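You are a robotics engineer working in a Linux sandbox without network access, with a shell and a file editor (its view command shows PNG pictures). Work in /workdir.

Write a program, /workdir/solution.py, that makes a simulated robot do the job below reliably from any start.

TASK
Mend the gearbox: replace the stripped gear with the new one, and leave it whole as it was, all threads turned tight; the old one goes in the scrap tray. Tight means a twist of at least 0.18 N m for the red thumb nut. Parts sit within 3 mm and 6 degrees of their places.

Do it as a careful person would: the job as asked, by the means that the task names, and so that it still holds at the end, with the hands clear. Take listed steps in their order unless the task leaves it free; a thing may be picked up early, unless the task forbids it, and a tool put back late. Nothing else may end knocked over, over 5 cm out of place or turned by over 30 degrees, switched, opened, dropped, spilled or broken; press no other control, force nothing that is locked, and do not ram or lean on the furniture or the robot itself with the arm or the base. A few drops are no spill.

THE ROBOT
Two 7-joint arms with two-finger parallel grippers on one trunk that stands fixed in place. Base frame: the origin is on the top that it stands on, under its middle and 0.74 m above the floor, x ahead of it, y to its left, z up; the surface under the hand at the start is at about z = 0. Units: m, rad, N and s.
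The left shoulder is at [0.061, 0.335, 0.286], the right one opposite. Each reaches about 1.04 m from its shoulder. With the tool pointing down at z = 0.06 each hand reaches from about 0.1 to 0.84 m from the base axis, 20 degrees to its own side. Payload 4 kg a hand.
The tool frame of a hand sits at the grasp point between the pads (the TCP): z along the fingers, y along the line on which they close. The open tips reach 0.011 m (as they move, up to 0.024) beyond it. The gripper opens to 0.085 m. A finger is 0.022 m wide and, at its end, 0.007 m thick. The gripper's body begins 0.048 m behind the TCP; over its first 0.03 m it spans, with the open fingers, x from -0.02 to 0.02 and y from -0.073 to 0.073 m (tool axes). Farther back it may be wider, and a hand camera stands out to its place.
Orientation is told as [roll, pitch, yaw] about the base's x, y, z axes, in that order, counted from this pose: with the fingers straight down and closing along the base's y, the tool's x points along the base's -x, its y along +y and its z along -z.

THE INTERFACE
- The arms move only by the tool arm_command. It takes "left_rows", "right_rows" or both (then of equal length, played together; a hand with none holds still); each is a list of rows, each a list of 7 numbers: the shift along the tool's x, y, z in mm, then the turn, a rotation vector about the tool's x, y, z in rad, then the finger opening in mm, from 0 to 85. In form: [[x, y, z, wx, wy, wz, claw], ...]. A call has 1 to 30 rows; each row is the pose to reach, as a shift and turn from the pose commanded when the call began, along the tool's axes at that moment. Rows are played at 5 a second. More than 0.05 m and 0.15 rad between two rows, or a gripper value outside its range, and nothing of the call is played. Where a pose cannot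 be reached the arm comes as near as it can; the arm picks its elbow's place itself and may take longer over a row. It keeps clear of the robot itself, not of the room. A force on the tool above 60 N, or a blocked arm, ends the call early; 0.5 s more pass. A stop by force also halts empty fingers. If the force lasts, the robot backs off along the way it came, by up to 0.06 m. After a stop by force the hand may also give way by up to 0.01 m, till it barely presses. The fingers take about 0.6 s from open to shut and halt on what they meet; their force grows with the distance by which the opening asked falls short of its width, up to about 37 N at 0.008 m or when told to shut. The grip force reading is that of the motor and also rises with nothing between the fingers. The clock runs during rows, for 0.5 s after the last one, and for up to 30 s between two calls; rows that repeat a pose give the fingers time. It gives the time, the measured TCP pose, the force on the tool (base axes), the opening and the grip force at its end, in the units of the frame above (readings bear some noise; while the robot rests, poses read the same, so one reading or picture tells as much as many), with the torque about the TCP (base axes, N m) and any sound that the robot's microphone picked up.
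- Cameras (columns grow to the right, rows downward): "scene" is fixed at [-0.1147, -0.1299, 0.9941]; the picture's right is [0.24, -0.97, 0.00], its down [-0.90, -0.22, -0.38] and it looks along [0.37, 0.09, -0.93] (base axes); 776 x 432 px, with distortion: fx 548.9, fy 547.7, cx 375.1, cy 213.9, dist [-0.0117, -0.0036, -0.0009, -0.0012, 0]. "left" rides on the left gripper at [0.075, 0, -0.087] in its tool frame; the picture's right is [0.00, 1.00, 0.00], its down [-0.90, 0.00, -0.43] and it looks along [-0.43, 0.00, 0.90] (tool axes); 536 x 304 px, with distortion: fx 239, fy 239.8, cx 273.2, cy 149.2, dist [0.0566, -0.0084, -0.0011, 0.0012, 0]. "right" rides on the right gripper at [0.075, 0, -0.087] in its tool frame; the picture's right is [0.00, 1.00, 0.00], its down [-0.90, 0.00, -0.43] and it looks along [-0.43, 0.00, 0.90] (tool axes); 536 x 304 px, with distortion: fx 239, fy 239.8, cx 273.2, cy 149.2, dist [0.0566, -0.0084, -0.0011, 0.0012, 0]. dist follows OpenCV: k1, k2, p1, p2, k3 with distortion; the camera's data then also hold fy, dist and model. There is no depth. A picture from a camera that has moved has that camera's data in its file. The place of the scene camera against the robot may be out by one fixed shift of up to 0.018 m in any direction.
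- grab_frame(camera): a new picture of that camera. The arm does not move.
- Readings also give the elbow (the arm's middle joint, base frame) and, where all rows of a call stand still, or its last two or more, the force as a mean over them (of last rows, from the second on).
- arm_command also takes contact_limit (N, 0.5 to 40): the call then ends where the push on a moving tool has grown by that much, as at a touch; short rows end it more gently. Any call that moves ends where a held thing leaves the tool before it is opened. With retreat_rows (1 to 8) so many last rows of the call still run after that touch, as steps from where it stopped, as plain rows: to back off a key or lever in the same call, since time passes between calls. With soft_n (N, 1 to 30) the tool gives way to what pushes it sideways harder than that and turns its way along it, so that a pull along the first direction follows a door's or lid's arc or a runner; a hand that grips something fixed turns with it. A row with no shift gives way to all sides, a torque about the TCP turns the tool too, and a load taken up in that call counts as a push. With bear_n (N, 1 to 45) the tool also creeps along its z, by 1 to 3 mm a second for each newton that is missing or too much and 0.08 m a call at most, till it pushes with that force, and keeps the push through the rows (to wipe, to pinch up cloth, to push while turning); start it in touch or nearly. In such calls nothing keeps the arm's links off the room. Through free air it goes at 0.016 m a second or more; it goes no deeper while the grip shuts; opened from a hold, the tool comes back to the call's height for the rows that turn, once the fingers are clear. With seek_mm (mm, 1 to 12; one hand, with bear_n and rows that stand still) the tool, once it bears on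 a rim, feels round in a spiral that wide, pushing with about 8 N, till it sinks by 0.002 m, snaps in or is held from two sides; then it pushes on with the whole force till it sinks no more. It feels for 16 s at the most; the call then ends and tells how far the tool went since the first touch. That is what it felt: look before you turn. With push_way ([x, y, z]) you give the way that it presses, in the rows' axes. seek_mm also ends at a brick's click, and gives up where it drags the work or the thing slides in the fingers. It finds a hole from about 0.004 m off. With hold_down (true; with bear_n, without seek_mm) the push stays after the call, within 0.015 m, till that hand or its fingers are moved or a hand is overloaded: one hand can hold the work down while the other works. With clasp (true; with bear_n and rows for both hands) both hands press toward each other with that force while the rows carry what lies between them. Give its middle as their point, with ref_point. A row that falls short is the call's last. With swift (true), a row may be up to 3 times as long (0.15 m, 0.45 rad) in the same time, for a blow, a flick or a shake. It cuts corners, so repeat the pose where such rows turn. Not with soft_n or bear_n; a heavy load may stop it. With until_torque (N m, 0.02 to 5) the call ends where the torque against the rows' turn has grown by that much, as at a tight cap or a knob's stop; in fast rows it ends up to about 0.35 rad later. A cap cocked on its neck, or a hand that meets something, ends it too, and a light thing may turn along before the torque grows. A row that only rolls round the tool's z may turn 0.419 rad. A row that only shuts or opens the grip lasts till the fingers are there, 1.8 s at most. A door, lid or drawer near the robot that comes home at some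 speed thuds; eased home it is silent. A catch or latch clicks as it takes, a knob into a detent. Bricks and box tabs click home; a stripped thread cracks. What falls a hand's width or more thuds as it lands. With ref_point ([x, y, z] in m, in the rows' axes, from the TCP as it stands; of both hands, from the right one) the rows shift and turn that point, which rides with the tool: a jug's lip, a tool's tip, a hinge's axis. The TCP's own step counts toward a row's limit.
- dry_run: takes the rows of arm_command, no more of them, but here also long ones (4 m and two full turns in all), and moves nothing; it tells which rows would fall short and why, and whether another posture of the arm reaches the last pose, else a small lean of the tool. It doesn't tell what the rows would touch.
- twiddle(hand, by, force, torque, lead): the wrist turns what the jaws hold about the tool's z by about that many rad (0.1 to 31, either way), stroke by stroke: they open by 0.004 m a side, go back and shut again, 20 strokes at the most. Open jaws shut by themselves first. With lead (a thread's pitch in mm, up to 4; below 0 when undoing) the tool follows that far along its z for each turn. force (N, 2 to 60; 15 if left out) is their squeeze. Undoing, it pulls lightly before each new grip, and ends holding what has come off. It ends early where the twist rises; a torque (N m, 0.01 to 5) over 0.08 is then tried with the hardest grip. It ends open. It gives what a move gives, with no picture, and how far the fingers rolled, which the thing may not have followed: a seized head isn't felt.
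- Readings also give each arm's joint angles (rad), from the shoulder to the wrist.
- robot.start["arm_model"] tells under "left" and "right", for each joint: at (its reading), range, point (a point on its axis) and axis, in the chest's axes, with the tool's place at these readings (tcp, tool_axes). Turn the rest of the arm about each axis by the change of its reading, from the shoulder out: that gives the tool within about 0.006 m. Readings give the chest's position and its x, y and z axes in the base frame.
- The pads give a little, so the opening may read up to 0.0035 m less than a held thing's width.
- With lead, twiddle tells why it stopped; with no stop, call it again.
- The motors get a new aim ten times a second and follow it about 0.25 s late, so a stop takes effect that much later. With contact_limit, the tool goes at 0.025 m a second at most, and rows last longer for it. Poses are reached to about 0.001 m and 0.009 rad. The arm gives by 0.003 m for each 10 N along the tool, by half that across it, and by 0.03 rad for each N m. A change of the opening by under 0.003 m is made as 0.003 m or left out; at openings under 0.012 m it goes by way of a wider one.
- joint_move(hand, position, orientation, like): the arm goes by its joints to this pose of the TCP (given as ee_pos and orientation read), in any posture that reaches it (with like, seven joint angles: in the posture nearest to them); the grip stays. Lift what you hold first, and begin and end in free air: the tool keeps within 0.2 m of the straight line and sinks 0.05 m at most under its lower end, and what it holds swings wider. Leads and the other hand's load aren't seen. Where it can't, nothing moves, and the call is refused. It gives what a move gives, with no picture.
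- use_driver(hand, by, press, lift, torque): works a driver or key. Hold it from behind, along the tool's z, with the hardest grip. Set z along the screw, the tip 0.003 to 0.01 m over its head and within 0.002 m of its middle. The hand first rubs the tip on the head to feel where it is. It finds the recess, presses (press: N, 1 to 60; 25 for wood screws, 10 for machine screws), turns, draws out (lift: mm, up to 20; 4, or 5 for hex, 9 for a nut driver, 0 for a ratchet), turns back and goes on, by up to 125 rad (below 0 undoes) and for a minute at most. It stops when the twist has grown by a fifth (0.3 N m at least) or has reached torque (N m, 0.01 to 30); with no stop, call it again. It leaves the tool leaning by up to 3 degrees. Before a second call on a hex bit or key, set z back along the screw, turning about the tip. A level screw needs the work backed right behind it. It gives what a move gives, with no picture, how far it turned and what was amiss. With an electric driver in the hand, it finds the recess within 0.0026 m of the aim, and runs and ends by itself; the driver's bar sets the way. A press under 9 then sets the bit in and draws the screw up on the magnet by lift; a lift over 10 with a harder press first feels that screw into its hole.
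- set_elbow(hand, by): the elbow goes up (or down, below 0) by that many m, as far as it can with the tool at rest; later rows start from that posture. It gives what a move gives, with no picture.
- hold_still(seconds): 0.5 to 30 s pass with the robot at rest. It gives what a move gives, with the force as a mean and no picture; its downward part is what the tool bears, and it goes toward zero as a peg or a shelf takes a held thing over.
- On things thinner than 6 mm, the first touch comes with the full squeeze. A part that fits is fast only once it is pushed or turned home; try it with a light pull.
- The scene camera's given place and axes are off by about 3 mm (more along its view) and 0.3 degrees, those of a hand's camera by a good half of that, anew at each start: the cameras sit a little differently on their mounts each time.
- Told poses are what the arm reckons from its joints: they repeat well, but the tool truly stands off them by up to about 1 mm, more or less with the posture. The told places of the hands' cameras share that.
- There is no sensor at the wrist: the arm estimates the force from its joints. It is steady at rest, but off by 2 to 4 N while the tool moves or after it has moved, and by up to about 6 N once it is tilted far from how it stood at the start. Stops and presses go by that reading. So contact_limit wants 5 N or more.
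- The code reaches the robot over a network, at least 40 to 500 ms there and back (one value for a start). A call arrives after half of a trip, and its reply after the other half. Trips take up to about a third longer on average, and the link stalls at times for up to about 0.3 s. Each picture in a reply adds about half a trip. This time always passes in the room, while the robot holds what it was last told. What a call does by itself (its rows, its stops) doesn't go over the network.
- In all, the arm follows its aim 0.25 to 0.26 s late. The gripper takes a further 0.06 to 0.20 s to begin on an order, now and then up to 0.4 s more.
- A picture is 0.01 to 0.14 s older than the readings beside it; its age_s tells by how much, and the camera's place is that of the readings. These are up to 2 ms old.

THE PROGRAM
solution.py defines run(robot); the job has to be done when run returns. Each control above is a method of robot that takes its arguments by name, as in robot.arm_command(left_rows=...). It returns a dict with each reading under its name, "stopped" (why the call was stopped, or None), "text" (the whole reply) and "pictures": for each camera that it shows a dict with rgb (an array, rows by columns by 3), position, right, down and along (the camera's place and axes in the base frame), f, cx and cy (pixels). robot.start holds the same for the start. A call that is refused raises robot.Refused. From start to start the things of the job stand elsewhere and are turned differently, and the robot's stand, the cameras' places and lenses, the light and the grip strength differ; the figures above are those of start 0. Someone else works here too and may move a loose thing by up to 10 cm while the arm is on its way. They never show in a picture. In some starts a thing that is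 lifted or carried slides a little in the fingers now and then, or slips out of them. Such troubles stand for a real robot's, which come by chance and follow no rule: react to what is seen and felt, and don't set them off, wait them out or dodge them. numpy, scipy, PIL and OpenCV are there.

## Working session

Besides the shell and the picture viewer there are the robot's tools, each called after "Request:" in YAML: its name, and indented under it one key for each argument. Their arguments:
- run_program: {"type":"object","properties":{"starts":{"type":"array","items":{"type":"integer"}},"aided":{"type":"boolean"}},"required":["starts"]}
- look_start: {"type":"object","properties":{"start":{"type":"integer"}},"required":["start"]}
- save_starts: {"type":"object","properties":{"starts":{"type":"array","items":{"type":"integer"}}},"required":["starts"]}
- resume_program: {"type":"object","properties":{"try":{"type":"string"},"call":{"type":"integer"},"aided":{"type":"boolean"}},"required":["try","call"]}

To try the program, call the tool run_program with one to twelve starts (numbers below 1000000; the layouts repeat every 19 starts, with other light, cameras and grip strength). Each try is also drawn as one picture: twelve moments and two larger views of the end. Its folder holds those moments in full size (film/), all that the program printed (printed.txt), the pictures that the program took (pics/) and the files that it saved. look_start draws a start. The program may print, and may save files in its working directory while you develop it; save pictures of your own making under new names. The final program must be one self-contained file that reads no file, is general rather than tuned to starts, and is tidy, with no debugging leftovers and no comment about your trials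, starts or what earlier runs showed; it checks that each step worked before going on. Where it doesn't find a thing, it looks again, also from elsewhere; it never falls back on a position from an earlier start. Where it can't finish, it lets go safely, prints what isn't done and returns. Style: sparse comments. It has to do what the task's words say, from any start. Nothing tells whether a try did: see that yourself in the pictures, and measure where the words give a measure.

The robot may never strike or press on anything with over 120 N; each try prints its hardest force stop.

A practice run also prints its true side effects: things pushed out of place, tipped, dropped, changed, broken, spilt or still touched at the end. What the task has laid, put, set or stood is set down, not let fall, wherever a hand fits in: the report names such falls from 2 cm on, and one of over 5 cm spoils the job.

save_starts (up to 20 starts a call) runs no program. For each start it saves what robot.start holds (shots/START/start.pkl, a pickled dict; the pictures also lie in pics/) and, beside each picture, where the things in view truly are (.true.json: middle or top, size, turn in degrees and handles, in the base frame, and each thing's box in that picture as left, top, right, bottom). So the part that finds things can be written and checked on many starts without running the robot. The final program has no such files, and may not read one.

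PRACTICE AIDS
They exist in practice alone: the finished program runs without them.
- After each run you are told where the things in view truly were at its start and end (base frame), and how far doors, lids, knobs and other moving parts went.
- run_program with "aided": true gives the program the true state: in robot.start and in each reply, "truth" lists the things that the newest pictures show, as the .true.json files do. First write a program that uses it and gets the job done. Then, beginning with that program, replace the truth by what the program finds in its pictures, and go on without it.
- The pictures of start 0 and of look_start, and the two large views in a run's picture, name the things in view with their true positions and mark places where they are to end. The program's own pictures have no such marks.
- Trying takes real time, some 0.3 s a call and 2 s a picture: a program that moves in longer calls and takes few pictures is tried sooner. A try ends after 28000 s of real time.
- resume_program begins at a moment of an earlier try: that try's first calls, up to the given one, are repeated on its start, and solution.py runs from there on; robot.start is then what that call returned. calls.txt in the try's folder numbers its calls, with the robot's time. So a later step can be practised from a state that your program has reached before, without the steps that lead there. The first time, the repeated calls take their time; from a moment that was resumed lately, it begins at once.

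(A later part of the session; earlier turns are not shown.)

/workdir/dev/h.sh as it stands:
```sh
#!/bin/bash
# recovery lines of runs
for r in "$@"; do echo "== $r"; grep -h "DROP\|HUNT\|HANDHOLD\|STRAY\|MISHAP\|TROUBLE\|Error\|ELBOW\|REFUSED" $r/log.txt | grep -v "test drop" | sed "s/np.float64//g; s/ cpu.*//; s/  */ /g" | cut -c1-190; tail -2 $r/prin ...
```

```bash
cd /workdir && dev/h.sh runs/030_*
```

```text
== runs/030_start0
[92 186] DROP first nut [ 0.1197 -0.0609 1.9485 0.0744 0. ]
[99 194] HUNT wide first nut [ 0.119 -0.0604 0.011 ] lean 163 az 125 score 1.17 truth [([0.119, -0.061, 0.008], -85.0, 0)] err [0. 0.6 3. ]
[110 217] HUNT near first nut [ 0.1169 -0.0612 0.0099] lean 27 az -5 score 0.96 truth [([0.119, -0.061, 0.008], -85.0, 0)] err [-2.1 -0.2 1.9]
[111 217] HANDHOLD first nut [ 0.1219 -0.0617 3.0527 0.0309 -0.2 ] open 0.040 last 0.3 cost 0.09 failed 0
[115 228] STRAY_HOLD w 0.0256 offset [-0.0057 0. -0.0285] then [ 0.0001 -0. -0. 0.0294 0. ] 0.0
[133 259] HUNT near first nut [ 0.2848 -0.059 0.0101] lean 31 az -156 score 1.08 truth [([0.283, -0.06, 0.008], -149.0, 0)] err [1.8 1. 2.1]
[135 259] HANDHOLD first nut [ 0.2783 -0.0618 3.559 0.0306 0.3 ] open 0.040 last -0.2 cost 0.13 failed 0
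[139 270] STRAY_HOLD w 0.0256 offset [ 0.0036 0. -0.0291] then [0.0001 0. 0. 0.0296 0. ] 0.0
[158 306] HUNT near first nut [ 0.0961 -0.0629 0.0098] lean 26 az -157 score 0.91 truth [([0.094, -0.063, 0.008], 114.0, 0)] err [2.1 0.1 1.8]
[159 306] HANDHOLD first nut [ 0.1064 -0.0633 0.003 0.0274 0.65 ] open 0.040 last 1.0 cost 0.58 failed 0
[166 332] STRAY_HOLD w 0.0256 offset [-0.0153 0.0005 -0.0203] then [-0.0002 -0.0005 -1.9766 0.0304 0. ] -0.2
[195 388] HUNT near first nut [ 0.1036 -0.1305 0.0098] lean 25 az 12 score 1.02 truth [([0.106, -0.13, 0.008], -67.0, 0)] err [-2.4 -0.5 1.8]
[197 388] HANDHOLD first nut [ 0.1118 -0.1287 3.3573 0.0298 -0.39 ] open 0.040 last 0.0 cost 0.13 failed 0
[201 400] STRAY_HOLD w 0.0256 offset [ 0.0003 0. -0.0291] then [-0.0001 -0. -3.1416 0.0296 0. ] 0.0
[223 428] HUNT near first nut [ 0.2739 -0.0726 0.0101] lean 30 az -126 score 1.02 truth [([0.273, -0.074, 0.008], -93.0, 0)] err [0.9 1.4 2.1]
[224 428] HANDHOLD first nut [ 0.2731 -0.0737 4.0899 0.0315 0. ] open 0.040 last -0.52 cost 0.06 failed 0
[228 440] STRAY_HOLD w 0.0259 offset [ 0.0093 0. -0.0266] then [ 0. -0. -0. 0.0293 0. ] 0.0
[234 447] DROP first nut [ 0.2733 -0.0739 4.0894 0.0771 0. ]
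[241 458] HUNT wide first nut [ 0.2739 -0.0734 0.0108] lean 163 az 49 score 1.17 truth [([0.273, -0.074, 0.008], -90.0, 0)] err [0.9 0.6 2.8]
[254 476] HUNT near first nut [ 0.2742 -0.0726 0.01 ] lean 29 az -113 score 1.12 truth [([0.273, -0.074, 0.008], -90.0, 0)] err [1.2 1.4 2. ]
[255 476] HANDHOLD first nut [ 0.2737 -0.0738 4.3058 0.0314 0. ] open 0.040 last -0.52 cost 0.06 failed 0
[259 488] STRAY_HOLD w 0.0256 offset [ 0.0097 -0. -0.0271] then [-0. 0. 6.2832 0.0293 0. ] 0.0
[281 526] HUNT near first nut [ 0.1208 -0.1084 0.0098] lean 25 az 3 score 0.99 truth [([0.123, -0.108, 0.008], 59.0, 0)] err [-2.2 -0.4 1.8]
[283 526] HANDHOLD first nut [ 0.1257 -0.1081 3.1998 0.0309 -0.2 ] open 0.040 last 0.3 cost 0.13 failed 0
[287 536] STRAY_HOLD w 0.0259 offset [-0.0055 -0. -0.0283] then [ 0.0002 -0. 3.1416 0.0296 0. ] 0.0
[309 567] HUNT near first nut [ 0.2741 -0.0731 0.0101] lean 30 az -126 score 1.05 truth [([0.273, -0.074, 0.008], 44.0, 0)] err [1.1 0.9 2.1]
[310 567] HANDHOLD first nut [ 0.2733 -0.0742 4.0908 0.0315 0. ] open 0.040 last -0.52 cost 0.06 failed 0
[314 579] STRAY_HOLD w 0.0256 offset [ 0.0095 -0. -0.0269] then [0. 0. 0. 0.0293 0. ] 0.0
[342 619] HUNT near first nut [ 0.1003 -0.1143 0.0099] lean 27 az -8 score 0.93 truth [([0.102, -0.114, 0.008], -150.0, 0)] err [-1.7 -0.3 1.9]
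[343 619] HANDHOLD first nut [ 0.1052 -0.1151 2.9973 0.031 -0.2 ] open 0.040 last 0.3 cost 0.10 failed 0
[347 629] STRAY_HOLD w 0.0256 offset [-0.0056 -0. -0.0284] then [ 0.0001 -0. -0. 0.0295 0. ] 0.0
[369 660] HUNT near first nut [ 0.2766 -0.0657 0.01 ] lean 29 az 37 score 1.05 truth [([0.279, -0.064, 0.008], 143.0, 0)] err [-2.4 -1.7 2. ]
[371 660] HANDHOLD first nut [ 0.2777 -0.0649 3.7883 0.0314 0. ] open 0.040 last 0.65 cost 0.21 failed 0
[375 671] STRAY_HOLD w 0.0253 offset [-0.0118 -0. -0.0262] then [ 0.0004 -0. -0. 0.0302 0. ] -0.2
[399 710] HUNT near first nut [ 0.1234 -0.1167 0.0097] lean 23 az 13 score 1.04 truth [([0.125, -0.116, 0.008], 108.0, 0)] err [-1.6 -0.7 1.7]
[401 710] HANDHOLD first nut [ 0.1245 -0.1164 3.3636 0.0312 0. ] open 0.040 last 0.3 cost 0.14 failed 0
[405 722] STRAY_HOLD w 0.0256 offset [-0.0056 -0. -0.0299] then [-0.0003 -0. -3.1416 0.03 0. ] 0.0
[427 753] HUNT near first nut [ 0.2737 -0.0731 0.0101] lean 30 az -126 score 1.03 truth [([0.272, -0.074, 0.008], 80.0, 0)] err [1.7 0.9 2.1]
[428 753] HANDHOLD first nut [ 0.2729 -0.0742 4.0912 0.0315 0. ] open 0.040 last -0.52 cost 0.06 failed 0
[432 765] STRAY_HOLD w 0.0259 offset [ 0.0096 0. -0.0272] then [0. 0. 0. 0.0293 0. ] 0.0
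[459 803] HUNT near first nut [ 0.104 -0.1118 0.0098] lean 26 az -11 score 0.95 truth [([0.106, -0.112, 0.008], -111.0, 0)] err [-2. 0.2 1.8]
[460 803] HANDHOLD first nut [ 0.1089 -0.1128 2.9531 0.0309 -0.2 ] open 0.040 last 0.3 cost 0.12 failed 0
[464 814] STRAY_HOLD w 0.0256 offset [-0.0058 -0. -0.0287] then [ 0.0001 -0. 3.1416 0.0296 0. ] 0.0
[486 845] HUNT near first nut [ 0.2727 -0.071 0.0102] lean 32 az -123 score 1.04 truth [([0.271, -0.072, 0.008], -119.0, 0)] err [1.7 1. 2.2]
[487 845] HANDHOLD first nut [ 0.2719 -0.0722 4.1372 0.0315 0. ] open 0.040 last -0.52 cost 0.09 failed 0
[491 856] STRAY_HOLD w 0.0259 offset [ 0.0091 0. -0.0266] then [0.0001 0. 0. 0.0295 0. ] 0.0
[513 891] HUNT near first nut [ 0.121 -0.1072 0.0098] lean 25 az 3 score 1.01 truth [([0.123, -0.107, 0.008], 42.0, 0)] err [-2. -0.2 1.8]
[515 891] HANDHOLD first nut [ 0.1259 -0.1069 3.1958 0.0309 -0.2 ] open 0.040 last 0.3 cost 0.13 failed 0
[519 902] STRAY_HOLD w 0.0256 offset [-0.0056 0. -0.0285] then [0.0002 0. 0. 0.0297 0. ] 0.0
[541 932] HUNT near first nut [ 0.2833 -0.0627 0.0099] lean 27 az -124 score 1.09 truth [([0.282, -0.064, 0.008], -35.0, 0)] err [1.3 1.3 1.9]
[542 932] HANDHOLD first nut [ 0.2795 -0.0683 4.1193 0.0305 0.3 ] open 0.040 last -0.2 cost 0.11 failed 0
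[546 943] STRAY_HOLD w 0.0259 offset [ 0.0034 -0. -0.0283] then [-0.0001 -0. 3.1416 0.0295 0. ] 0.0
[568 974] HUNT near first nut [ 0.109 -0.0973 0.0096] lean 22 az -129 score 0.99 truth [([0.108, -0.098, 0.008], -106.0, 0)] err [1. 0.7 1.6]
[569 974] HANDHOLD first nut [ 0.1038 -0.1037 0.8867 0.0297 -0.39 ] open 0.040 last 0.0 cost 0.08 failed 0
[573 988] STRAY_HOLD w 0.0256 offset [ 0.0001 -0. -0.0291] then [ 0. 0. -0. 0.0293 0. ] 0.0
[595 1015] HUNT near first nut [ 0.2823 -0.0591 0.01 ] lean 29 az -120 score 1.10 truth [([0.281, -0.06, 0.008], -52.0, 0)] err [1.3 0.9 2. ]
[596 1015] HANDHOLD first nut [ 0.2797 -0.0636 1.0399 0.0311 -0.2 ] open 0.040 last 0.3 cost 0.08 failed 0
[601 1030] STRAY_HOLD w 0.0256 offset [-0.0054 -0. -0.0282] then [-0. -0. -3.1416 0.0293 0. ] 0.0
[623 1065] HUNT near first nut [ 0.2734 -0.0707 0.0101] lean 31 az -123 score 1.03 truth [([0.272, -0.072, 0.008], 54.0, 0)] err [1.4 1.3 2.1]
[624 1065] HANDHOLD first nut [ 0.2726 -0.0719 4.1403 0.0314 0. ] open 0.040 last -0.52 cost 0.08 failed 0
[628 1077] STRAY_HOLD w 0.0259 offset [ 0.0092 -0. -0.0266] then [ 0.0001 -0. -0. 0.0294 0. ] 0.0
[655 1116] HUNT near first nut [ 0.1027 -0.1103 0.0098] lean 26 az -13 score 0.92 truth [([0.105, -0.11, 0.008], -139.0, 0)] err [-2.3 -0.3 1.8]
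[656 1116] HANDHOLD first nut [ 0.1076 -0.1114 2.9067 0.0309 -0.2 ] open 0.040 last 0.3 cost 0.12 failed 0
[660 1127] STRAY_HOLD w 0.0256 offset [-0.0056 -0. -0.0285] then [ 0.0001 -0. -0. 0.0296 0. ] 0.0
[682 1158] HUNT near first nut [ 0.2872 -0.0612 0.01 ] lean 29 az -124 score 1.09 truth [([0.286, -0.062, 0.008], 162.0, 0)] err [1.2 0.8 2. ]
[684 1158] HANDHOLD first nut [ 0.2833 -0.0669 4.1193 0.0306 0.3 ] open 0.040 last -0.2 cost 0.08 failed 0
[688 1170] STRAY_HOLD w 0.0253 offset [ 0.0035 -0. -0.0284] then [ 0. -0. -0. 0.0293 0. ] 0.0
[723 1208] HUNT near first nut [ 0.0985 -0.0643 0.0079] lean 4 az 151 score 0.94 truth [([0.098, -0.064, 0.008], 32.0, 0)] err [ 0.5 -0.3 -0.1]
[724 1215] MISHAP taking the nuts off : the hand did not get where it was sent
[725 1216] MISHAP taking the nuts off : the hand did not get where it was sent
[726 1217] MISHAP taking the nuts off : the hand did not get where it was sent
[727 1218] MISHAP taking the nuts off : the hand did not get where it was sent
Stopped: taking the nuts off keeps going wrong. Not done: taking the nuts off, taking the cover off, finding the stripped gear, scrapping the stripped gear, fitting the new gear, putting the cover on, tightening the first nut, tightening the second nut.
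== runs/030_start2
[92 209] DROP first nut [ 0.1732 -0.0406 2.9108 0.0965 0. ]
[99 221] HUNT wide first nut [ 0.1735 -0.0411 0.0468] lean 21 az 111 score 1.11 truth [([0.173, -0.041, 0.051], -27.0, 0)] err [ 0.5 -0.1 -4.2]
[109 244] HUNT near first nut [ 0.1709 -0.0415 0.0513] lean 28 az 18 score 1.09 truth [([0.173, -0.041, 0.051], -27.0, 0)] err [-2.1 -0.5 0.3]
[110 244] HANDHOLD first nut [ 0.1668 -0.0428 3.4576 0.0719 0.3 ] open 0.040 last 0.87 cost 0.22 failed 0
[114 257] STRAY_HOLD w 0.0253 offset [-0.0144 -0. -0.0226] then [ 0.0002 -0. 3.1416 0.0298 0. ] 0.0
[134 307] HUNT near first nut [ 0.1214 -0.1159 0.0096] lean 23 az 12 score 1.02 truth [([0.124, -0.115, 0.008], -46.0, 0)] err [-2.6 -0.9 1.6]
[135 307] HANDHOLD first nut [ 0.1225 -0.1157 0.2016 0.0312 0. ] open 0.040 last -0.39 cost 0.04 failed 0
[140 326] STRAY_HOLD w 0.026 offset [ 0.0072 0. -0.0277] then [ 0. -0. -0. 0.0293 0. ] 0.0
[151 346] HUNT wide first nut [ 0.1352 -0.0607 0.0095] lean 171 az 101 score 1.04 truth [([0.135, -0.06, 0.008], -115.0, 180)] err [ 0.2 -0.7 1.5]
[161 370] HUNT near first nut [ 0.1353 -0.0602 0.008 ] lean 178 az 5 score 0.94 truth [([0.135, -0.06, 0.008], -115.0, 180)] err [ 0.3 -0.2 -0. ]
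[162 370] HANDHOLD first nut [ 0.1354 -0.0602 3.2285 0.025 0. ] open 0.040 last 1.0 cost 2.20 failed 0
[166 383] STRAY_HOLD w 0.026 offset [-0.0144 -0. -0.0241] then [-0.0096 0. 6.2832 0.031 -0.39 ] 1.0
[187 430] HUNT near first nut [ 0.1129 -0.1146 0.0079] lean 178 az 126 score 0.89 truth [([0.113, -0.114, 0.008], -123.0, 180)] err [-0.1 -0.6 -0.1]
[188 430] HANDHOLD first nut [ 0.1055 -0.1199 0.6226 0.0274 -0.39 ] open 0.040 last 1.0 cost 1.96 failed 0
[193 448] STRAY_HOLD w 0.0255 offset [-0.0166 -0.0001 -0.0263] then [-0.0099 0.0003 6.2501 0.031 -0.39 ] 1.0
[215 502] HUNT near first nut [ 0.0987 -0.1339 0.0131] lean 92 az -1 score 0.95 truth [([0.099, -0.133, 0.013], 90.0, 90)] err [-0.3 -0.9 0.1]
[216 502] HANDHOLD first nut [ 0.1087 -0.134 3.1298 0.0306 -0.39 ] open 0.040 last 1.0 cost 0.40 failed 0
[220 516] STRAY_HOLD w 0.026 offset [-0.015 0. -0.0217] then [-0.0006 -0. -3.1416 0.0305 0. ] -0.2
[240 562] HUNT near first nut [ 0.1105 -0.1166 0.0098] lean 26 az 9 score 1.00 truth [([0.113, -0.116, 0.008], 176.0, 0)] err [-2.5 -0.6 1.8]
[241 562] HANDHOLD first nut [ 0.1117 -0.1165 0.1568 0.0313 0. ] open 0.040 last -0.39 cost 0.10 failed 0
[246 580] STRAY_HOLD w 0.0253 offset [ 0.007 -0. -0.028] then [ 0.0002 -0. -0. 0.0296 0. ] 0.0
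[265 616] HUNT near first nut [ 0.1002 -0.0768 0.0078] lean 2 az 94 score 0.95 truth [([0.1, -0.076, 0.008], -119.0, 0)] err [ 0.2 -0.8 -0.2]
[333 777] DROP second nut [ 0.1054 -0.1326 1.6675 0.0744 0. ]
[340 788] HUNT wide second nut [ 0.1048 -0.1331 0.0104] lean 166 az 142 score 1.27 truth [([0.105, -0.133, 0.008], -93.0, 0)] err [-0.2 -0.1 2.4]
[350 811] HUNT near second nut [ 0.1029 -0.1334 0.0097] lean 25 az 6 score 0.97 truth [([0.105, -0.133, 0.008], -93.0, 0)] err [-2.1 -0.4 1.7]
[352 811] HANDHOLD second nut [ 0.1041 -0.1333 3.2476 0.0312 0. ] open 0.040 last 0.3 cost 0.17 failed 0
[356 824] STRAY_HOLD w 0.0255 offset [-0.0051 -0. -0.0289] then [-0.0004 0. 3.1416 0.0301 0. ] -0.2
[375 862] HUNT near second nut [ 0.1195 -0.1463 0.0096] lean 22 az 10 score 1.00 truth [([0.121, -0.145, 0.008], -115.0, 0)] err [-1.5 -1.3 1.6]
[376 862] HANDHOLD second nut [ 0.1205 -0.1462 0.1724 0.0311 0. ] open 0.040 last -0.39 cost 0.04 failed 0
[381 880] STRAY_HOLD w 0.026 offset [ 0.0072 0. -0.0278] then [ 0. -0. -0. 0.0293 0. ] 0.0
[399 911] HUNT near second nut [ 0.1218 -0.1441 0.0094] lean 20 az 7 score 0.98 truth [([0.124, -0.143, 0.008], -94.0, 0)] err [-2.2 -1.1 1.4]
[409 935] DROP cover [ 0.1906 -0.0951 1.5678 0.1072 0. ]
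[416 945] HUNT wide cover [ 0.1897 -0.0892 0.0327] lean 171 az 72 score 0.70 truth [([0.19, -0.096, 0.028], -90.0, 0)] err [-0.3 6.8 4.7]
[425 968] HUNT near cover [ 0.1907 -0.0962 0.0278] lean 1 az -20 score 0.63 truth [([0.19, -0.096, 0.028], -90.0, 0)] err [ 0.7 -0.2 -0.2]
[425 968] HUNT wide cover [ 0.1965 -0.1012 0.0606] lean 161 az -174 score 0.68 truth [([0.19, -0.096, 0.028], -90.0, 0)] err [ 6.5 -5.2 32.6]
[436 997] HUNT near cover [ 0.1912 -0.0975 0.0571] lean 179 az 125 score 0.61 truth [([0.19, -0.096, 0.028], -90.0, 0)] err [ 1.2 -1.5 29.1]
[447 1021] HUNT wide cover [ 0.214 -0.1069 0.0365] lean 95 az 180 score 0.58 truth [([0.19, -0.096, 0.028], -90.0, 0)] err [ 24. -10.9 8.5]
[456 1048] HUNT near cover [ 0.1906 -0.0964 0.0278] lean 2 az -31 score 0.64 truth [([0.19, -0.096, 0.028], -90.0, 0)] err [ 0.6 -0.4 -0.2]
[456 1048] HUNT wide cover [ 0.214 -0.0712 0.0369] lean 95 az -180 score 0.52 truth [([0.19, -0.096, 0.028], -90.0, 0)] err [24. 24.8 8.9]
[468 1083] HUNT near cover [ 0.1944 -0.0825 0.0449] lean 170 az -50 score 0.52 truth [([0.19, -0.096, 0.028], -90.0, 0)] err [ 4.4 13.5 16.9]
[469 1083] HANDHOLD cover [ 0.1906 -0.0964 1.5732 0.0469 0. ] open 0.068 last 0.0 cost 0.06 failed 0
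[473 1102] STRAY_HOLD w 0.0553 offset [ 0. 0. -0.0357] then [0. 0. 0. 0.036 0. ] 0.0
[491 1135] HUNT near cover [ 0.2901 -0.031 0.0236] lean 18 az -169 score 0.83 truth [([0.29, -0.031, 0.025], -78.0, 23)] err [ 0.1 0. -1.4]
[513 1181] MISHAP fitting the new gear : the new gear is not where it was
[520 1192] HUNT wide new gear [ 0.1632 -0.1175 0.05 ] lean 84 az 180 score 1.03 truth [([0.316, -0.052, 0.01], -77.0, 0)] err [-152.8 -65.5 40. ]
[529 1213] HUNT near new gear [ 0.1716 -0.0975 0.0247] lean 96 az 0 score 0.68 truth [([0.316, -0.052, 0.01], -77.0, 0)] err [-144.4 -45.5 14.7]
[529 1213] HUNT wide new gear [ 0.2197 -0.0867 0.0542] lean 87 az -0 score 1.01 truth [([0.316, -0.052, 0.01], -77.0, 0)] err [-96.3 -34.7 44.2]
[539 1238] HUNT near new gear [ 0.2071 -0.0953 0.0196] lean 109 az -180 score 0.73 truth [([0.316, -0.052, 0.01], -77.0, 0)] err [-108.9 -43.3 9.6]
[541 1238] HANDHOLD new gear [ 0.2128 -0.0953 3.1482 0.0405 0. ] open 0.048 last -0.52 cost 1.44 failed 0
[557 1273] HUNT near new gear [ 0.1752 -0.0947 0.0204] lean 113 az 0 score 0.71 truth [([0.316, -0.052, 0.01], -77.0, 0)] err [-140.8 -42.7 10.4]
[558 1273] HANDHOLD new gear [ 0.1697 -0.0947 3.1422 0.0417 0. ] open 0.048 last 1.0 cost 1.07 failed 1
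[573 1307] HUNT near new gear [ 0.2053 -0.0953 0.0157] lean 124 az -179 score 0.71 truth [([0.316, -0.052, 0.01], -77.0, 0)] err [-110.7 -43.3 5.7]
[574 1307] HANDHOLD new gear [ 0.2103 -0.0952 0.4117 0.0381 0. ] open 0.048 last 0.0 cost 2.48 failed 2
[591 1344] HUNT near new gear [ 0.2061 -0.0942 0.0185] lean 117 az 180 score 0.72 truth [([0.316, -0.052, 0.01], -77.0, 0)] err [-109.9 -42.2 8.5]
[592 1344] HANDHOLD new gear [ 0.2113 -0.0943 2.3505 0.0402 0. ] open 0.044 last 0.0 cost 2.67 failed 3
< truncated lines 131-162 >
...3]
[863 1902] HUNT near new gear [0.3753 0.0243 0.0162] lean 99 az -9 score 0.75 truth [([0.316, -0.052, 0.01], -77.0, 0)] err [59.3 76.3 6.2]
[864 1902] HANDHOLD new gear [0.3639 0.0261 2.9833 0.0353 0.3 ] open 0.048 last 1.0 cost 1.18 failed 15
[881 1944] HUNT near new gear [0.385 0.0332 0.0194] lean 66 az 73 score 0.44 truth [([0.316, -0.052, 0.01], -77.0, 0)] err [69. 85.2 9.4]
[888 1960] HUNT wide new gear [ 0.1638 -0.1154 0.0514] lean 85 az -179 score 1.03 truth [([0.316, -0.052, 0.01], -77.0, 0)] err [-152.2 -63.4 41.4]
[897 1980] HUNT near new gear [ 0.1732 -0.0951 0.0162] lean 110 az -0 score 0.67 truth [([0.316, -0.052, 0.01], -77.0, 0)] err [-142.8 -43.1 6.2]
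[897 1980] HUNT wide new gear [ 0.2203 -0.0647 0.0462] lean 87 az -0 score 1.00 truth [([0.316, -0.052, 0.01], -77.0, 0)] err [-95.7 -12.7 36.2]
[907 2004] HUNT near new gear [ 0.2121 -0.0359 0.0156] lean 105 az 0 score 0.67 truth [([0.316, -0.052, 0.01], -77.0, 0)] err [-103.9 16.1 5.6]
[918 2024] HUNT wide new gear [ 0.2201 -0.0928 0.0516] lean 86 az 0 score 0.87 truth [([0.316, -0.052, 0.01], -77.0, 0)] err [-95.9 -40.8 41.6]
[927 2045] HUNT near new gear [ 0.2066 -0.0943 0.0231] lean 110 az -180 score 0.74 truth [([0.316, -0.052, 0.01], -77.0, 0)] err [-109.4 -42.3 13.1]
[929 2045] HANDHOLD new gear [ 0.2122 -0.0943 3.1469 0.0441 0. ] open 0.048 last -0.52 cost 1.45 failed 16
[944 2080] HUNT near new gear [ 0.175 -0.0945 0.0198] lean 112 az -0 score 0.74 truth [([0.316, -0.052, 0.01], -77.0, 0)] err [-141. -42.5 9.8]
[945 2080] HANDHOLD new gear [ 0.1697 -0.0882 1.9551 0.0402 0.3 ] open 0.044 last 0.3 cost 2.90 failed 17
[961 2116] HUNT near new gear [ 0.1742 -0.0952 0.0173] lean 115 az -0 score 0.71 truth [([0.316, -0.052, 0.01], -77.0, 0)] err [-141.8 -43.2 7.3]
[962 2116] HANDHOLD new gear [ 0.1621 -0.0979 0.3914 0.0374 -0.39 ] open 0.048 last -0.39 cost 2.47 failed 18
[977 2148] HUNT near new gear [ 0.1744 -0.0954 0.0174] lean 116 az -0 score 0.72 truth [([0.316, -0.052, 0.01], -77.0, 0)] err [-141.6 -43.4 7.4]
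[979 2148] HANDHOLD new gear [ 0.1575 -0.0954 3.1404 0.0351 0.65 ] open 0.048 last 1.0 cost 1.90 failed 19
[997 2197] HUNT near new gear [ 0.1742 -0.0961 0.017 ] lean 116 az -0 score 0.68 truth [([0.316, -0.052, 0.01], -77.0, 0)] err [-141.8 -44.1 7. ]
[1004 2212] HUNT wide new gear [ 0.1631 -0.1183 0.0504] lean 85 az -180 score 1.03 truth [([0.316, -0.052, 0.01], -77.0, 0)] err [-152.9 -66.3 40.4]
[1013 2232] HUNT near new gear [ 0.1732 -0.0955 0.0182] lean 110 az 0 score 0.67 truth [([0.316, -0.052, 0.01], -77.0, 0)] err [-142.8 -43.5 8.2]
[1013 2232] HUNT wide new gear [ 0.2202 -0.0631 0.0439] lean 86 az 0 score 0.99 truth [([0.316, -0.052, 0.01], -77.0, 0)] err [-95.8 -11.1 33.9]
[1023 2256] HUNT near new gear [ 0.2143 -0.0551 0.0222] lean 72 az 179 score 0.66 truth [([0.316, -0.052, 0.01], -77.0, 0)] err [-101.7 -3.1 12.2]
[1034 2276] HUNT wide new gear [ 0.22 -0.0941 0.0507] lean 87 az 1 score 0.89 truth [([0.316, -0.052, 0.01], -77.0, 0)] err [-96. -42.1 40.7]
[1043 2299] HUNT near new gear [ 0.2069 -0.0947 0.0208] lean 109 az -180 score 0.67 truth [([0.316, -0.052, 0.01], -77.0, 0)] err [-109.1 -42.7 10.8]
[1043 2299] HUNT wide new gear [ 0.2219 -0.1437 0.0235] lean 86 az -0 score 0.92 truth [([0.316, -0.052, 0.01], -77.0, 0)] err [-94.1 -91.7 13.5]
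[1055 2328] HUNT near new gear [ 0.2118 -0.1581 0.0161] lean 100 az 0 score 0.64 truth [([0.316, -0.052, 0.01], -77.0, 0)] err [-104.2 -106.1 6.1]
[1056 2328] HANDHOLD new gear [ 0.1723 -0.0975 2.745 0.0382 -0.2 ] open 0.048 last -0.2 cost 2.43 failed 20
[1071 2364] HUNT near new gear [ 0.1752 -0.095 0.019 ] lean 116 az -0 score 0.69 truth [([0.316, -0.052, 0.01], -77.0, 0)] err [-140.8 -43. 9. ]
[1078 2378] HUNT wide new gear [ 0.1632 -0.1218 0.047 ] lean 84 az 179 score 1.04 truth [([0.316, -0.052, 0.01], -77.0, 0)] err [-152.8 -69.8 37. ]
[1087 2398] HUNT near new gear [ 0.1737 -0.0964 0.0183] lean 111 az 0 score 0.67 truth [([0.316, -0.052, 0.01], -77.0, 0)] err [-142.3 -44.4 8.3]
[1087 2398] HUNT wide new gear [ 0.2206 -0.0639 0.0466] lean 86 az 1 score 1.01 truth [([0.316, -0.052, 0.01], -77.0, 0)] err [-95.4 -11.9 36.6]
[1097 2422] HUNT near new gear [ 0.2139 -0.0528 0.0198] lean 72 az 180 score 0.65 truth [([0.316, -0.052, 0.01], -77.0, 0)] err [-102.1 -0.8 9.8]
[1108 2442] HUNT wide new gear [ 0.2202 -0.0901 0.0481] lean 86 az -0 score 0.85 truth [([0.316, -0.052, 0.01], -77.0, 0)] err [-95.8 -38.1 38.1]
[1117 2465] HUNT near new gear [ 0.2071 -0.0939 0.0214] lean 109 az -179 score 0.67 truth [([0.316, -0.052, 0.01], -77.0, 0)] err [-108.9 -41.9 11.4]
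[1117 2465] HUNT wide new gear [ 0.2222 -0.1001 0.0184] lean 87 az -0 score 0.86 truth [([0.316, -0.052, 0.01], -77.0, 0)] err [-93.8 -48.1 8.4]
[1129 2492] HUNT near new gear [ 0.2071 -0.093 0.0205] lean 109 az 180 score 0.68 truth [([0.316, -0.052, 0.01], -77.0, 0)] err [-108.9 -41. 10.5]
[1130 2492] HANDHOLD new gear [ 0.1792 -0.095 3.1411 0.0381 -0.52 ] open 0.048 last 0.87 cost 0.82 failed 21
[1148 2533] HUNT near new gear [ 0.1749 -0.095 0.0175] lean 115 az -0 score 0.70 truth [([0.316, -0.052, 0.01], -77.0, 0)] err [-141.1 -43. 7.5]
[1155 2547] HUNT wide new gear [ 0.1637 -0.1163 0.0507] lean 84 az 179 score 1.04 truth [([0.316, -0.052, 0.01], -77.0, 0)] err [-152.3 -64.3 40.7]
[1164 2568] HUNT near new gear [ 0.1738 -0.0962 0.0183] lean 110 az 0 score 0.69 truth [([0.316, -0.052, 0.01], -77.0, 0)] err [-142.2 -44.2 8.3]
[1164 2568] HUNT wide new gear [ 0.2207 -0.0628 0.046 ] lean 87 az -1 score 0.98 truth [([0.316, -0.052, 0.01], -77.0, 0)] err [-95.3 -10.8 36. ]
[1174 2594] HUNT near new gear [ 0.2124 -0.035 0.0158] lean 104 az 2 score 0.65 truth [([0.316, -0.052, 0.01], -77.0, 0)] err [-103.6 17. 5.8]
[1185 2614] HUNT wide new gear [ 0.2203 -0.0897 0.0517] lean 87 az 0 score 0.83 truth [([0.316, -0.052, 0.01], -77.0, 0)] err [-95.7 -37.7 41.7]
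[1194 2638] HUNT near new gear [ 0.207 -0.0951 0.0206] lean 109 az -179 score 0.71 truth [([0.316, -0.052, 0.01], -77.0, 0)] err [-109. -43.1 10.6]
[1195 2638] HANDHOLD new gear [ 0.2073 -0.1007 1.1881 0.0401 -0.39 ] open 0.044 last -0.39 cost 2.89 failed 22
[1210 2672] HUNT near new gear [ 0.206 -0.0942 0.0197] lean 115 az -180 score 0.72 truth [([0.316, -0.052, 0.01], -77.0, 0)] err [-110. -42.2 9.7]
[1211 2672] HANDHOLD new gear [ 0.2086 -0.0966 0.7905 0.0408 -0.2 ] open 0.044 last -0.2 cost 2.71 failed 23
[1226 2705] HUNT near new gear [ 0.2061 -0.0941 0.0188] lean 115 az -180 score 0.71 truth [([0.316, -0.052, 0.01], -77.0, 0)] err [-109.9 -42.1 8.8]
[1227 2705] HANDHOLD new gear [ 0.2108 -0.0984 1.9668 0.04 -0.2 ] open 0.044 last -0.2 cost 2.91 failed 24
[1241 2737] HUNT near new gear [ 0.2061 -0.0939 0.0185] lean 116 az -180 score 0.72 truth [([0.316, -0.052, 0.01], -77.0, 0)] err [-109.9 -41.9 8.5]
[1242 2737] HANDHOLD new gear [ 0.2114 -0.094 2.3614 0.0401 0. ] open 0.044 last 0.0 cost 2.66 failed 25
[1256 2769] HUNT near new gear [ 0.2061 -0.0942 0.0188] lean 116 az 180 score 0.72 truth [([0.316, -0.052, 0.01], -77.0, 0)] err [-109.9 -42.2 8.8]
[1258 2769] HANDHOLD new gear [ 0.2167 -0.0921 0.3873 0.0396 0.3 ] open 0.048 last 0.3 cost 2.46 failed 26
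Stopped: the new gear cannot be stood upright. Not done: fitting the new gear, putting the cover on, tightening the first nut, tightening the second nut.
== runs/030_start3
[92 172] DROP first nut [ 0.2 -0.0017 2.7455 0.0856 0. ]
[99 180] HUNT wide first nut [ 0.2001 -0.0018 0.0076] lean 1 az -163 score 1.32 truth [([0.2, -0.002, 0.008], -29.0, 0)] err [ 0.1 0.2 -0.4]
[109 199] HUNT near first nut [ 0.1978 -0.003 0.01 ] lean 27 az 27 score 1.11 truth [([0.2, -0.002, 0.008], -29.0, 0)] err [-2.2 -1. 2. ]
[110 199] HANDHOLD first nut [ 0.2023 -0.0007 3.6102 0.031 -0.2 ] open 0.040 last 0.3 cost 0.09 failed 0
[114 210] STRAY_HOLD w 0.0259 offset [-0.0056 -0. -0.0283] then [ 0.0001 -0. -0. 0.0294 0. ] 0.0
[132 238] HUNT near first nut [ 0.2262 -0.0156 0.0098] lean 26 az -64 score 1.04 truth [([0.227, -0.017, 0.008], -88.0, 0)] err [-0.8 1.4 1.8]
[133 238] HANDHOLD first nut [ 0.2268 -0.0167 2.0187 0.0313 0. ] open 0.040 last 0.3 cost 0.19 failed 0
[137 251] STRAY_HOLD w 0.0256 offset [-0.0052 -0. -0.0294] then [-0.0004 0. 3.1416 0.0302 0. ] -0.2
[156 280] HUNT near first nut [ 0.2242 -0.0095 0.0101] lean 30 az -66 score 1.06 truth [([0.225, -0.011, 0.008], -39.0, 0)] err [-0.8 1.5 2.1]
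[157 280] HANDHOLD first nut [ 0.2263 -0.0142 1.9971 0.0311 -0.2 ] open 0.040 last 0.3 cost 0.08 failed 0
[161 293] STRAY_HOLD w 0.0259 offset [-0.0055 -0. -0.0284] then [-0. -0. -3.1416 0.0294 0. ] 0.0
[180 323] HUNT near first nut [ 0.2259 -0.009 0.0099] lean 27 az -67 score 1.03 truth [([0.227, -0.011, 0.008], 11.0, 0)] err [-1.1 2. 1.9]
[181 323] HANDHOLD first nut [ 0.2264 -0.0102 1.9646 0.0313 0. ] open 0.040 last 0.3 cost 0.21 failed 0
[185 336] STRAY_HOLD w 0.0253 offset [-0.0051 -0. -0.0293] then [-0.0005 0. 3.1416 0.0303 0. ] -0.2
[204 366] HUNT near first nut [ 0.2252 -0.0092 0.01 ] lean 29 az -68 score 1.05 truth [([0.226, -0.011, 0.008], 63.0, 0)] err [-0.8 1.8 2. ]
[205 366] HANDHOLD first nut [ 0.2257 -0.0105 1.9581 0.0314 0. ] open 0.040 last 0.65 cost 0.20 failed 0
[209 379] STRAY_HOLD w 0.0256 offset [-0.0117 -0. -0.026 ] then [ 0.0004 -0. -0. 0.0301 0. ] -0.2
[217 388] HUNT wide first nut [ 0.2241 -0.0079 0.0078] lean 3 az 168 score 1.29 truth [([0.224, -0.008, 0.008], 65.0, 0)] err [ 0.1 0.1 -0.2]
[227 407] HUNT near first nut [ 0.226 -0.0066 0.01 ] lean 28 az -157 score 1.09 truth [([0.224, -0.008, 0.008], 65.0, 0)] err [2. 1.4 2. ]
[229 407] HANDHOLD first nut [ 0.2196 -0.0093 3.535 0.0305 0.3 ] open 0.040 last -0.2 cost 0.09 failed 0
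[233 419] STRAY_HOLD w 0.0253 offset [ 0.0037 -0. -0.0288] then [-0. 0. 3.1416 0.0293 0. ] 0.0
[252 447] HUNT near first nut [ 0.2379 -0.0168 0.0101] lean 30 az -67 score 1.06 truth [([0.239, -0.019, 0.008], -77.0, 0)] err [-1.1 2.2 2.1]
[253 447] HANDHOLD first nut [ 0.2362 -0.0129 1.9739 0.0306 0.3 ] open 0.040 last 0.87 cost 0.19 failed 0
[257 460] STRAY_HOLD w 0.0256 offset [-0.0145 0. -0.0226] then [ 0.0001 -0. -0. 0.0296 0. ] 0.0
[262 468] ELBOW [0.4201, 0.4439, 0.472] [0.2135, 0.0318, 0.0724] [-0.014, 0.647, 1.016]
[263 470] ELBOW [0.4211, 0.4449, 0.4699] [0.2078, 0.0289, 0.0849] [-0.007, 0.644, 0.986]
[264 472] ELBOW [0.4189, 0.446, 0.472] [0.1998, 0.0252, 0.1029] [-0.007, 0.65, 0.958]
[265 473] ELBOW [0.417, 0.4472, 0.4751] [0.1938, 0.0225, 0.1229] [0.005, 0.649, 0.944]
[266 474] ELBOW [0.416, 0.4469, 0.4771] [0.19, 0.0209, 0.1293] [-0.003, 0.656, 0.929]
[267 476] ELBOW [0.412, 0.448, 0.483] [0.1854, 0.0188, 0.1492] [-0.002, 0.652, 0.915]
[268 478] ELBOW [0.41, 0.4489, 0.4869] [0.1796, 0.0171, 0.1681] [0.007, 0.658, 0.906]
[269 479] ELBOW [0.4061, 0.448, 0.4951] [0.1736, 0.0159, 0.1872] [0.007, 0.653, 0.89]
[270 480] ELBOW [0.403, 0.4482, 0.5] [0.1731, 0.0144, 0.1912] [0.004, 0.653, 0.895]
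[271 481] ELBOW [0.4001, 0.4459, 0.5051] [0.1663, 0.0126, 0.2104] [0.007, 0.654, 0.878]
[272 482] ELBOW [0.3979, 0.4458, 0.5089] [0.1637, 0.0113, 0.2156] [0.003, 0.658, 0.876]
[272 482] MISHAP freeing the hand : the hand did not get where it was sent
[273 484] ELBOW [0.394, 0.445, 0.516] [0.1608, 0.0098, 0.2349] [0.004, 0.651, 0.867]
[275 486] ELBOW [0.3909, 0.4449, 0.5199] [0.1609, 0.0066, 0.2354] [0.005, 0.658, 0.89]
[276 488] ELBOW [0.3859, 0.4441, 0.526] [0.1577, 0.0053, 0.2559] [0.007, 0.653, 0.881]
[278 490] ELBOW [0.381, 0.4441, 0.533] [0.1552, 0.0032, 0.2558] [-0.002, 0.653, 0.895]
[279 492] ELBOW [0.3791, 0.4428, 0.5359] [0.1517, 0.002, 0.2755] [0.003, 0.657, 0.885]
[281 494] ELBOW [0.3719, 0.4431, 0.5441] [0.1546, -0.0019, 0.2766] [0.005, 0.651, 0.923]
[282 496] ELBOW [0.3699, 0.4419, 0.5481] [0.1509, -0.0028, 0.2958] [0.009, 0.653, 0.915]
[284 498] ELBOW [0.3631, 0.4421, 0.5558] [0.1497, -0.0068, 0.2972] [0.002, 0.655, 0.937]
[285 500] ELBOW [0.3598, 0.4411, 0.5599] [0.1462, -0.007, 0.3173] [0.003, 0.654, 0.929]
[287 502] ELBOW [0.3459, 0.442, 0.5739] [0.1496, -0.0156, 0.3179] [-0.002, 0.653, 0.997]
[288 504] ELBOW [0.343, 0.4411, 0.577] [0.1462, -0.0159, 0.3377] [0.002, 0.653, 0.986]
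[311 553] HUNT near first nut [ 0.1358 -0.2082 0.0097] lean 23 az 15 score 1.01 truth [([0.138, -0.208, 0.008], -31.0, 0)] err [-2.2 -0.2 1.7]
[312 553] HANDHOLD first nut [ 0.1438 -0.206 3.4031 0.0298 -0.39 ] open 0.040 last 0.0 cost 0.08 failed 0
[316 565] STRAY_HOLD w 0.0253 offset [ 0.0002 -0. -0.0289] then [-0. 0. 3.1416 0.0293 0. ] 0.0
[335 595] HUNT near first nut [ 0.2212 -0.0111 0.0098] lean 26 az 27 score 1.01 truth [([0.224, -0.01, 0.008], -61.0, 0)] err [-2.8 -1.1 1.8]
[336 595] HANDHOLD first nut [ 0.2222 -0.0106 0.479 0.0313 0. ] open 0.040 last -0.39 cost 0.11 failed 0
[341 611] STRAY_HOLD w 0.0259 offset [ 0.007 -0. -0.0282] then [ 0.0002 -0. 0. 0.0297 0. ] 0.0
[359 638] HUNT near first nut [0.1763 0.0884 0.0097] lean 23 az 20 score 1.01 truth [([0.179, 0.089, 0.008], -13.0, 0)] err [-2.7 -0.6 1.7]
[361 638] HANDHOLD first nut [0.1773 0.0887 3.4901 0.0312 0. ] open 0.040 last 0.3 cost 0.14 failed 0
[365 649] STRAY_HOLD w 0.0259 offset [-0.0052 -0. -0.0288] then [-0.0003 0. 6.2832 0.0299 0. ] 0.0
[383 679] HUNT near first nut [ 0.2224 -0.0136 0.0098] lean 27 az 30 score 1.02 truth [([0.225, -0.013, 0.008], -64.0, 0)] err [-2.6 -0.6 1.8]
[384 679] HANDHOLD first nut [ 0.2234 -0.013 0.5299 0.0313 0. ] open 0.040 last -0.52 cost 0.11 failed 0
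[389 695] STRAY_HOLD w 0.0259 offset [ 0.0096 -0. -0.0271] then [-0.0002 0. 3.1416 0.0296 0. ] 0.0
[413 741] HUNT near first nut [ 0.0896 -0.2455 0.0096] lean 22 az 139 score 1.11 truth [([0.088, -0.244, 0.008], 54.0, 0)] err [ 1.6 -1.5 1.6]
[414 741] HANDHOLD first nut [ 0.0925 -0.2339 1.2437 0.0273 0.65 ] open 0.040 last 0.65 cost 0.93 failed 0
[419 757] STRAY_HOLD w 0.0253 offset [-0.0119 -0.001 -0.0261] then [0.0004 0.001 1.1781 0.0312 0. ] -0.39
[423 766] ELBOW [0.4092, 0.429, 0.4998] [0.1591, 0.0495, 0.0938] [-0.005, 0.653, 0.813]
[424 767] ELBOW [0.402, 0.4421, 0.5038] [0.1594, 0.0496, 0.1144] [-0.005, 0.651, 0.815]
[426 770] ELBOW [0.414, 0.444, 0.482] [0.1614, 0.0739, 0.0724] [-0.005, 0.635, 0.761]
[427 771] ELBOW [0.4141, 0.444, 0.484] [0.1583, 0.073, 0.0809] [-0.012, 0.632, 0.73]
[428 772] ELBOW [0.415, 0.445, 0.481] [0.1565, 0.0721, 0.0886] [-0.009, 0.63, 0.701]
[429 773] ELBOW [0.416, 0.4451, 0.4781] [0.1546, 0.072, 0.0941] [-0.005, 0.632, 0.677]
[430 775] ELBOW [0.4149, 0.446, 0.479] [0.1502, 0.07, 0.1074] [-0.007, 0.635, 0.648]
[431 780] ELBOW [0.4401, 0.4178, 0.4448] [0.1497, 0.0702, 0.0428] [0.002, 0.656, 0.649]
[432 782] ELBOW [0.4418, 0.4072, 0.4441] [0.1499, 0.0698, 0.0305] [0.002, 0.647, 0.649]
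[433 783] ELBOW [0.4421, 0.4091, 0.443] [0.1501, 0.0701, 0.0304] [-0.003, 0.652, 0.644]
[434 784] ELBOW [0.4421, 0.4091, 0.443] [0.1501, 0.0701, 0.0304] [-0.003, 0.652, 0.644]
[435 785] ELBOW [0.4139, 0.4469, 0.4808] [0.1418, 0.0679, 0.124] [-0.011, 0.655, 0.611]
[436 786] ELBOW [0.398, 0.4458, 0.5079] [0.1451, 0.0661, 0.1351] [0.0, 0.618, 0.677]
the hand did not get where it was sent; trying again
```

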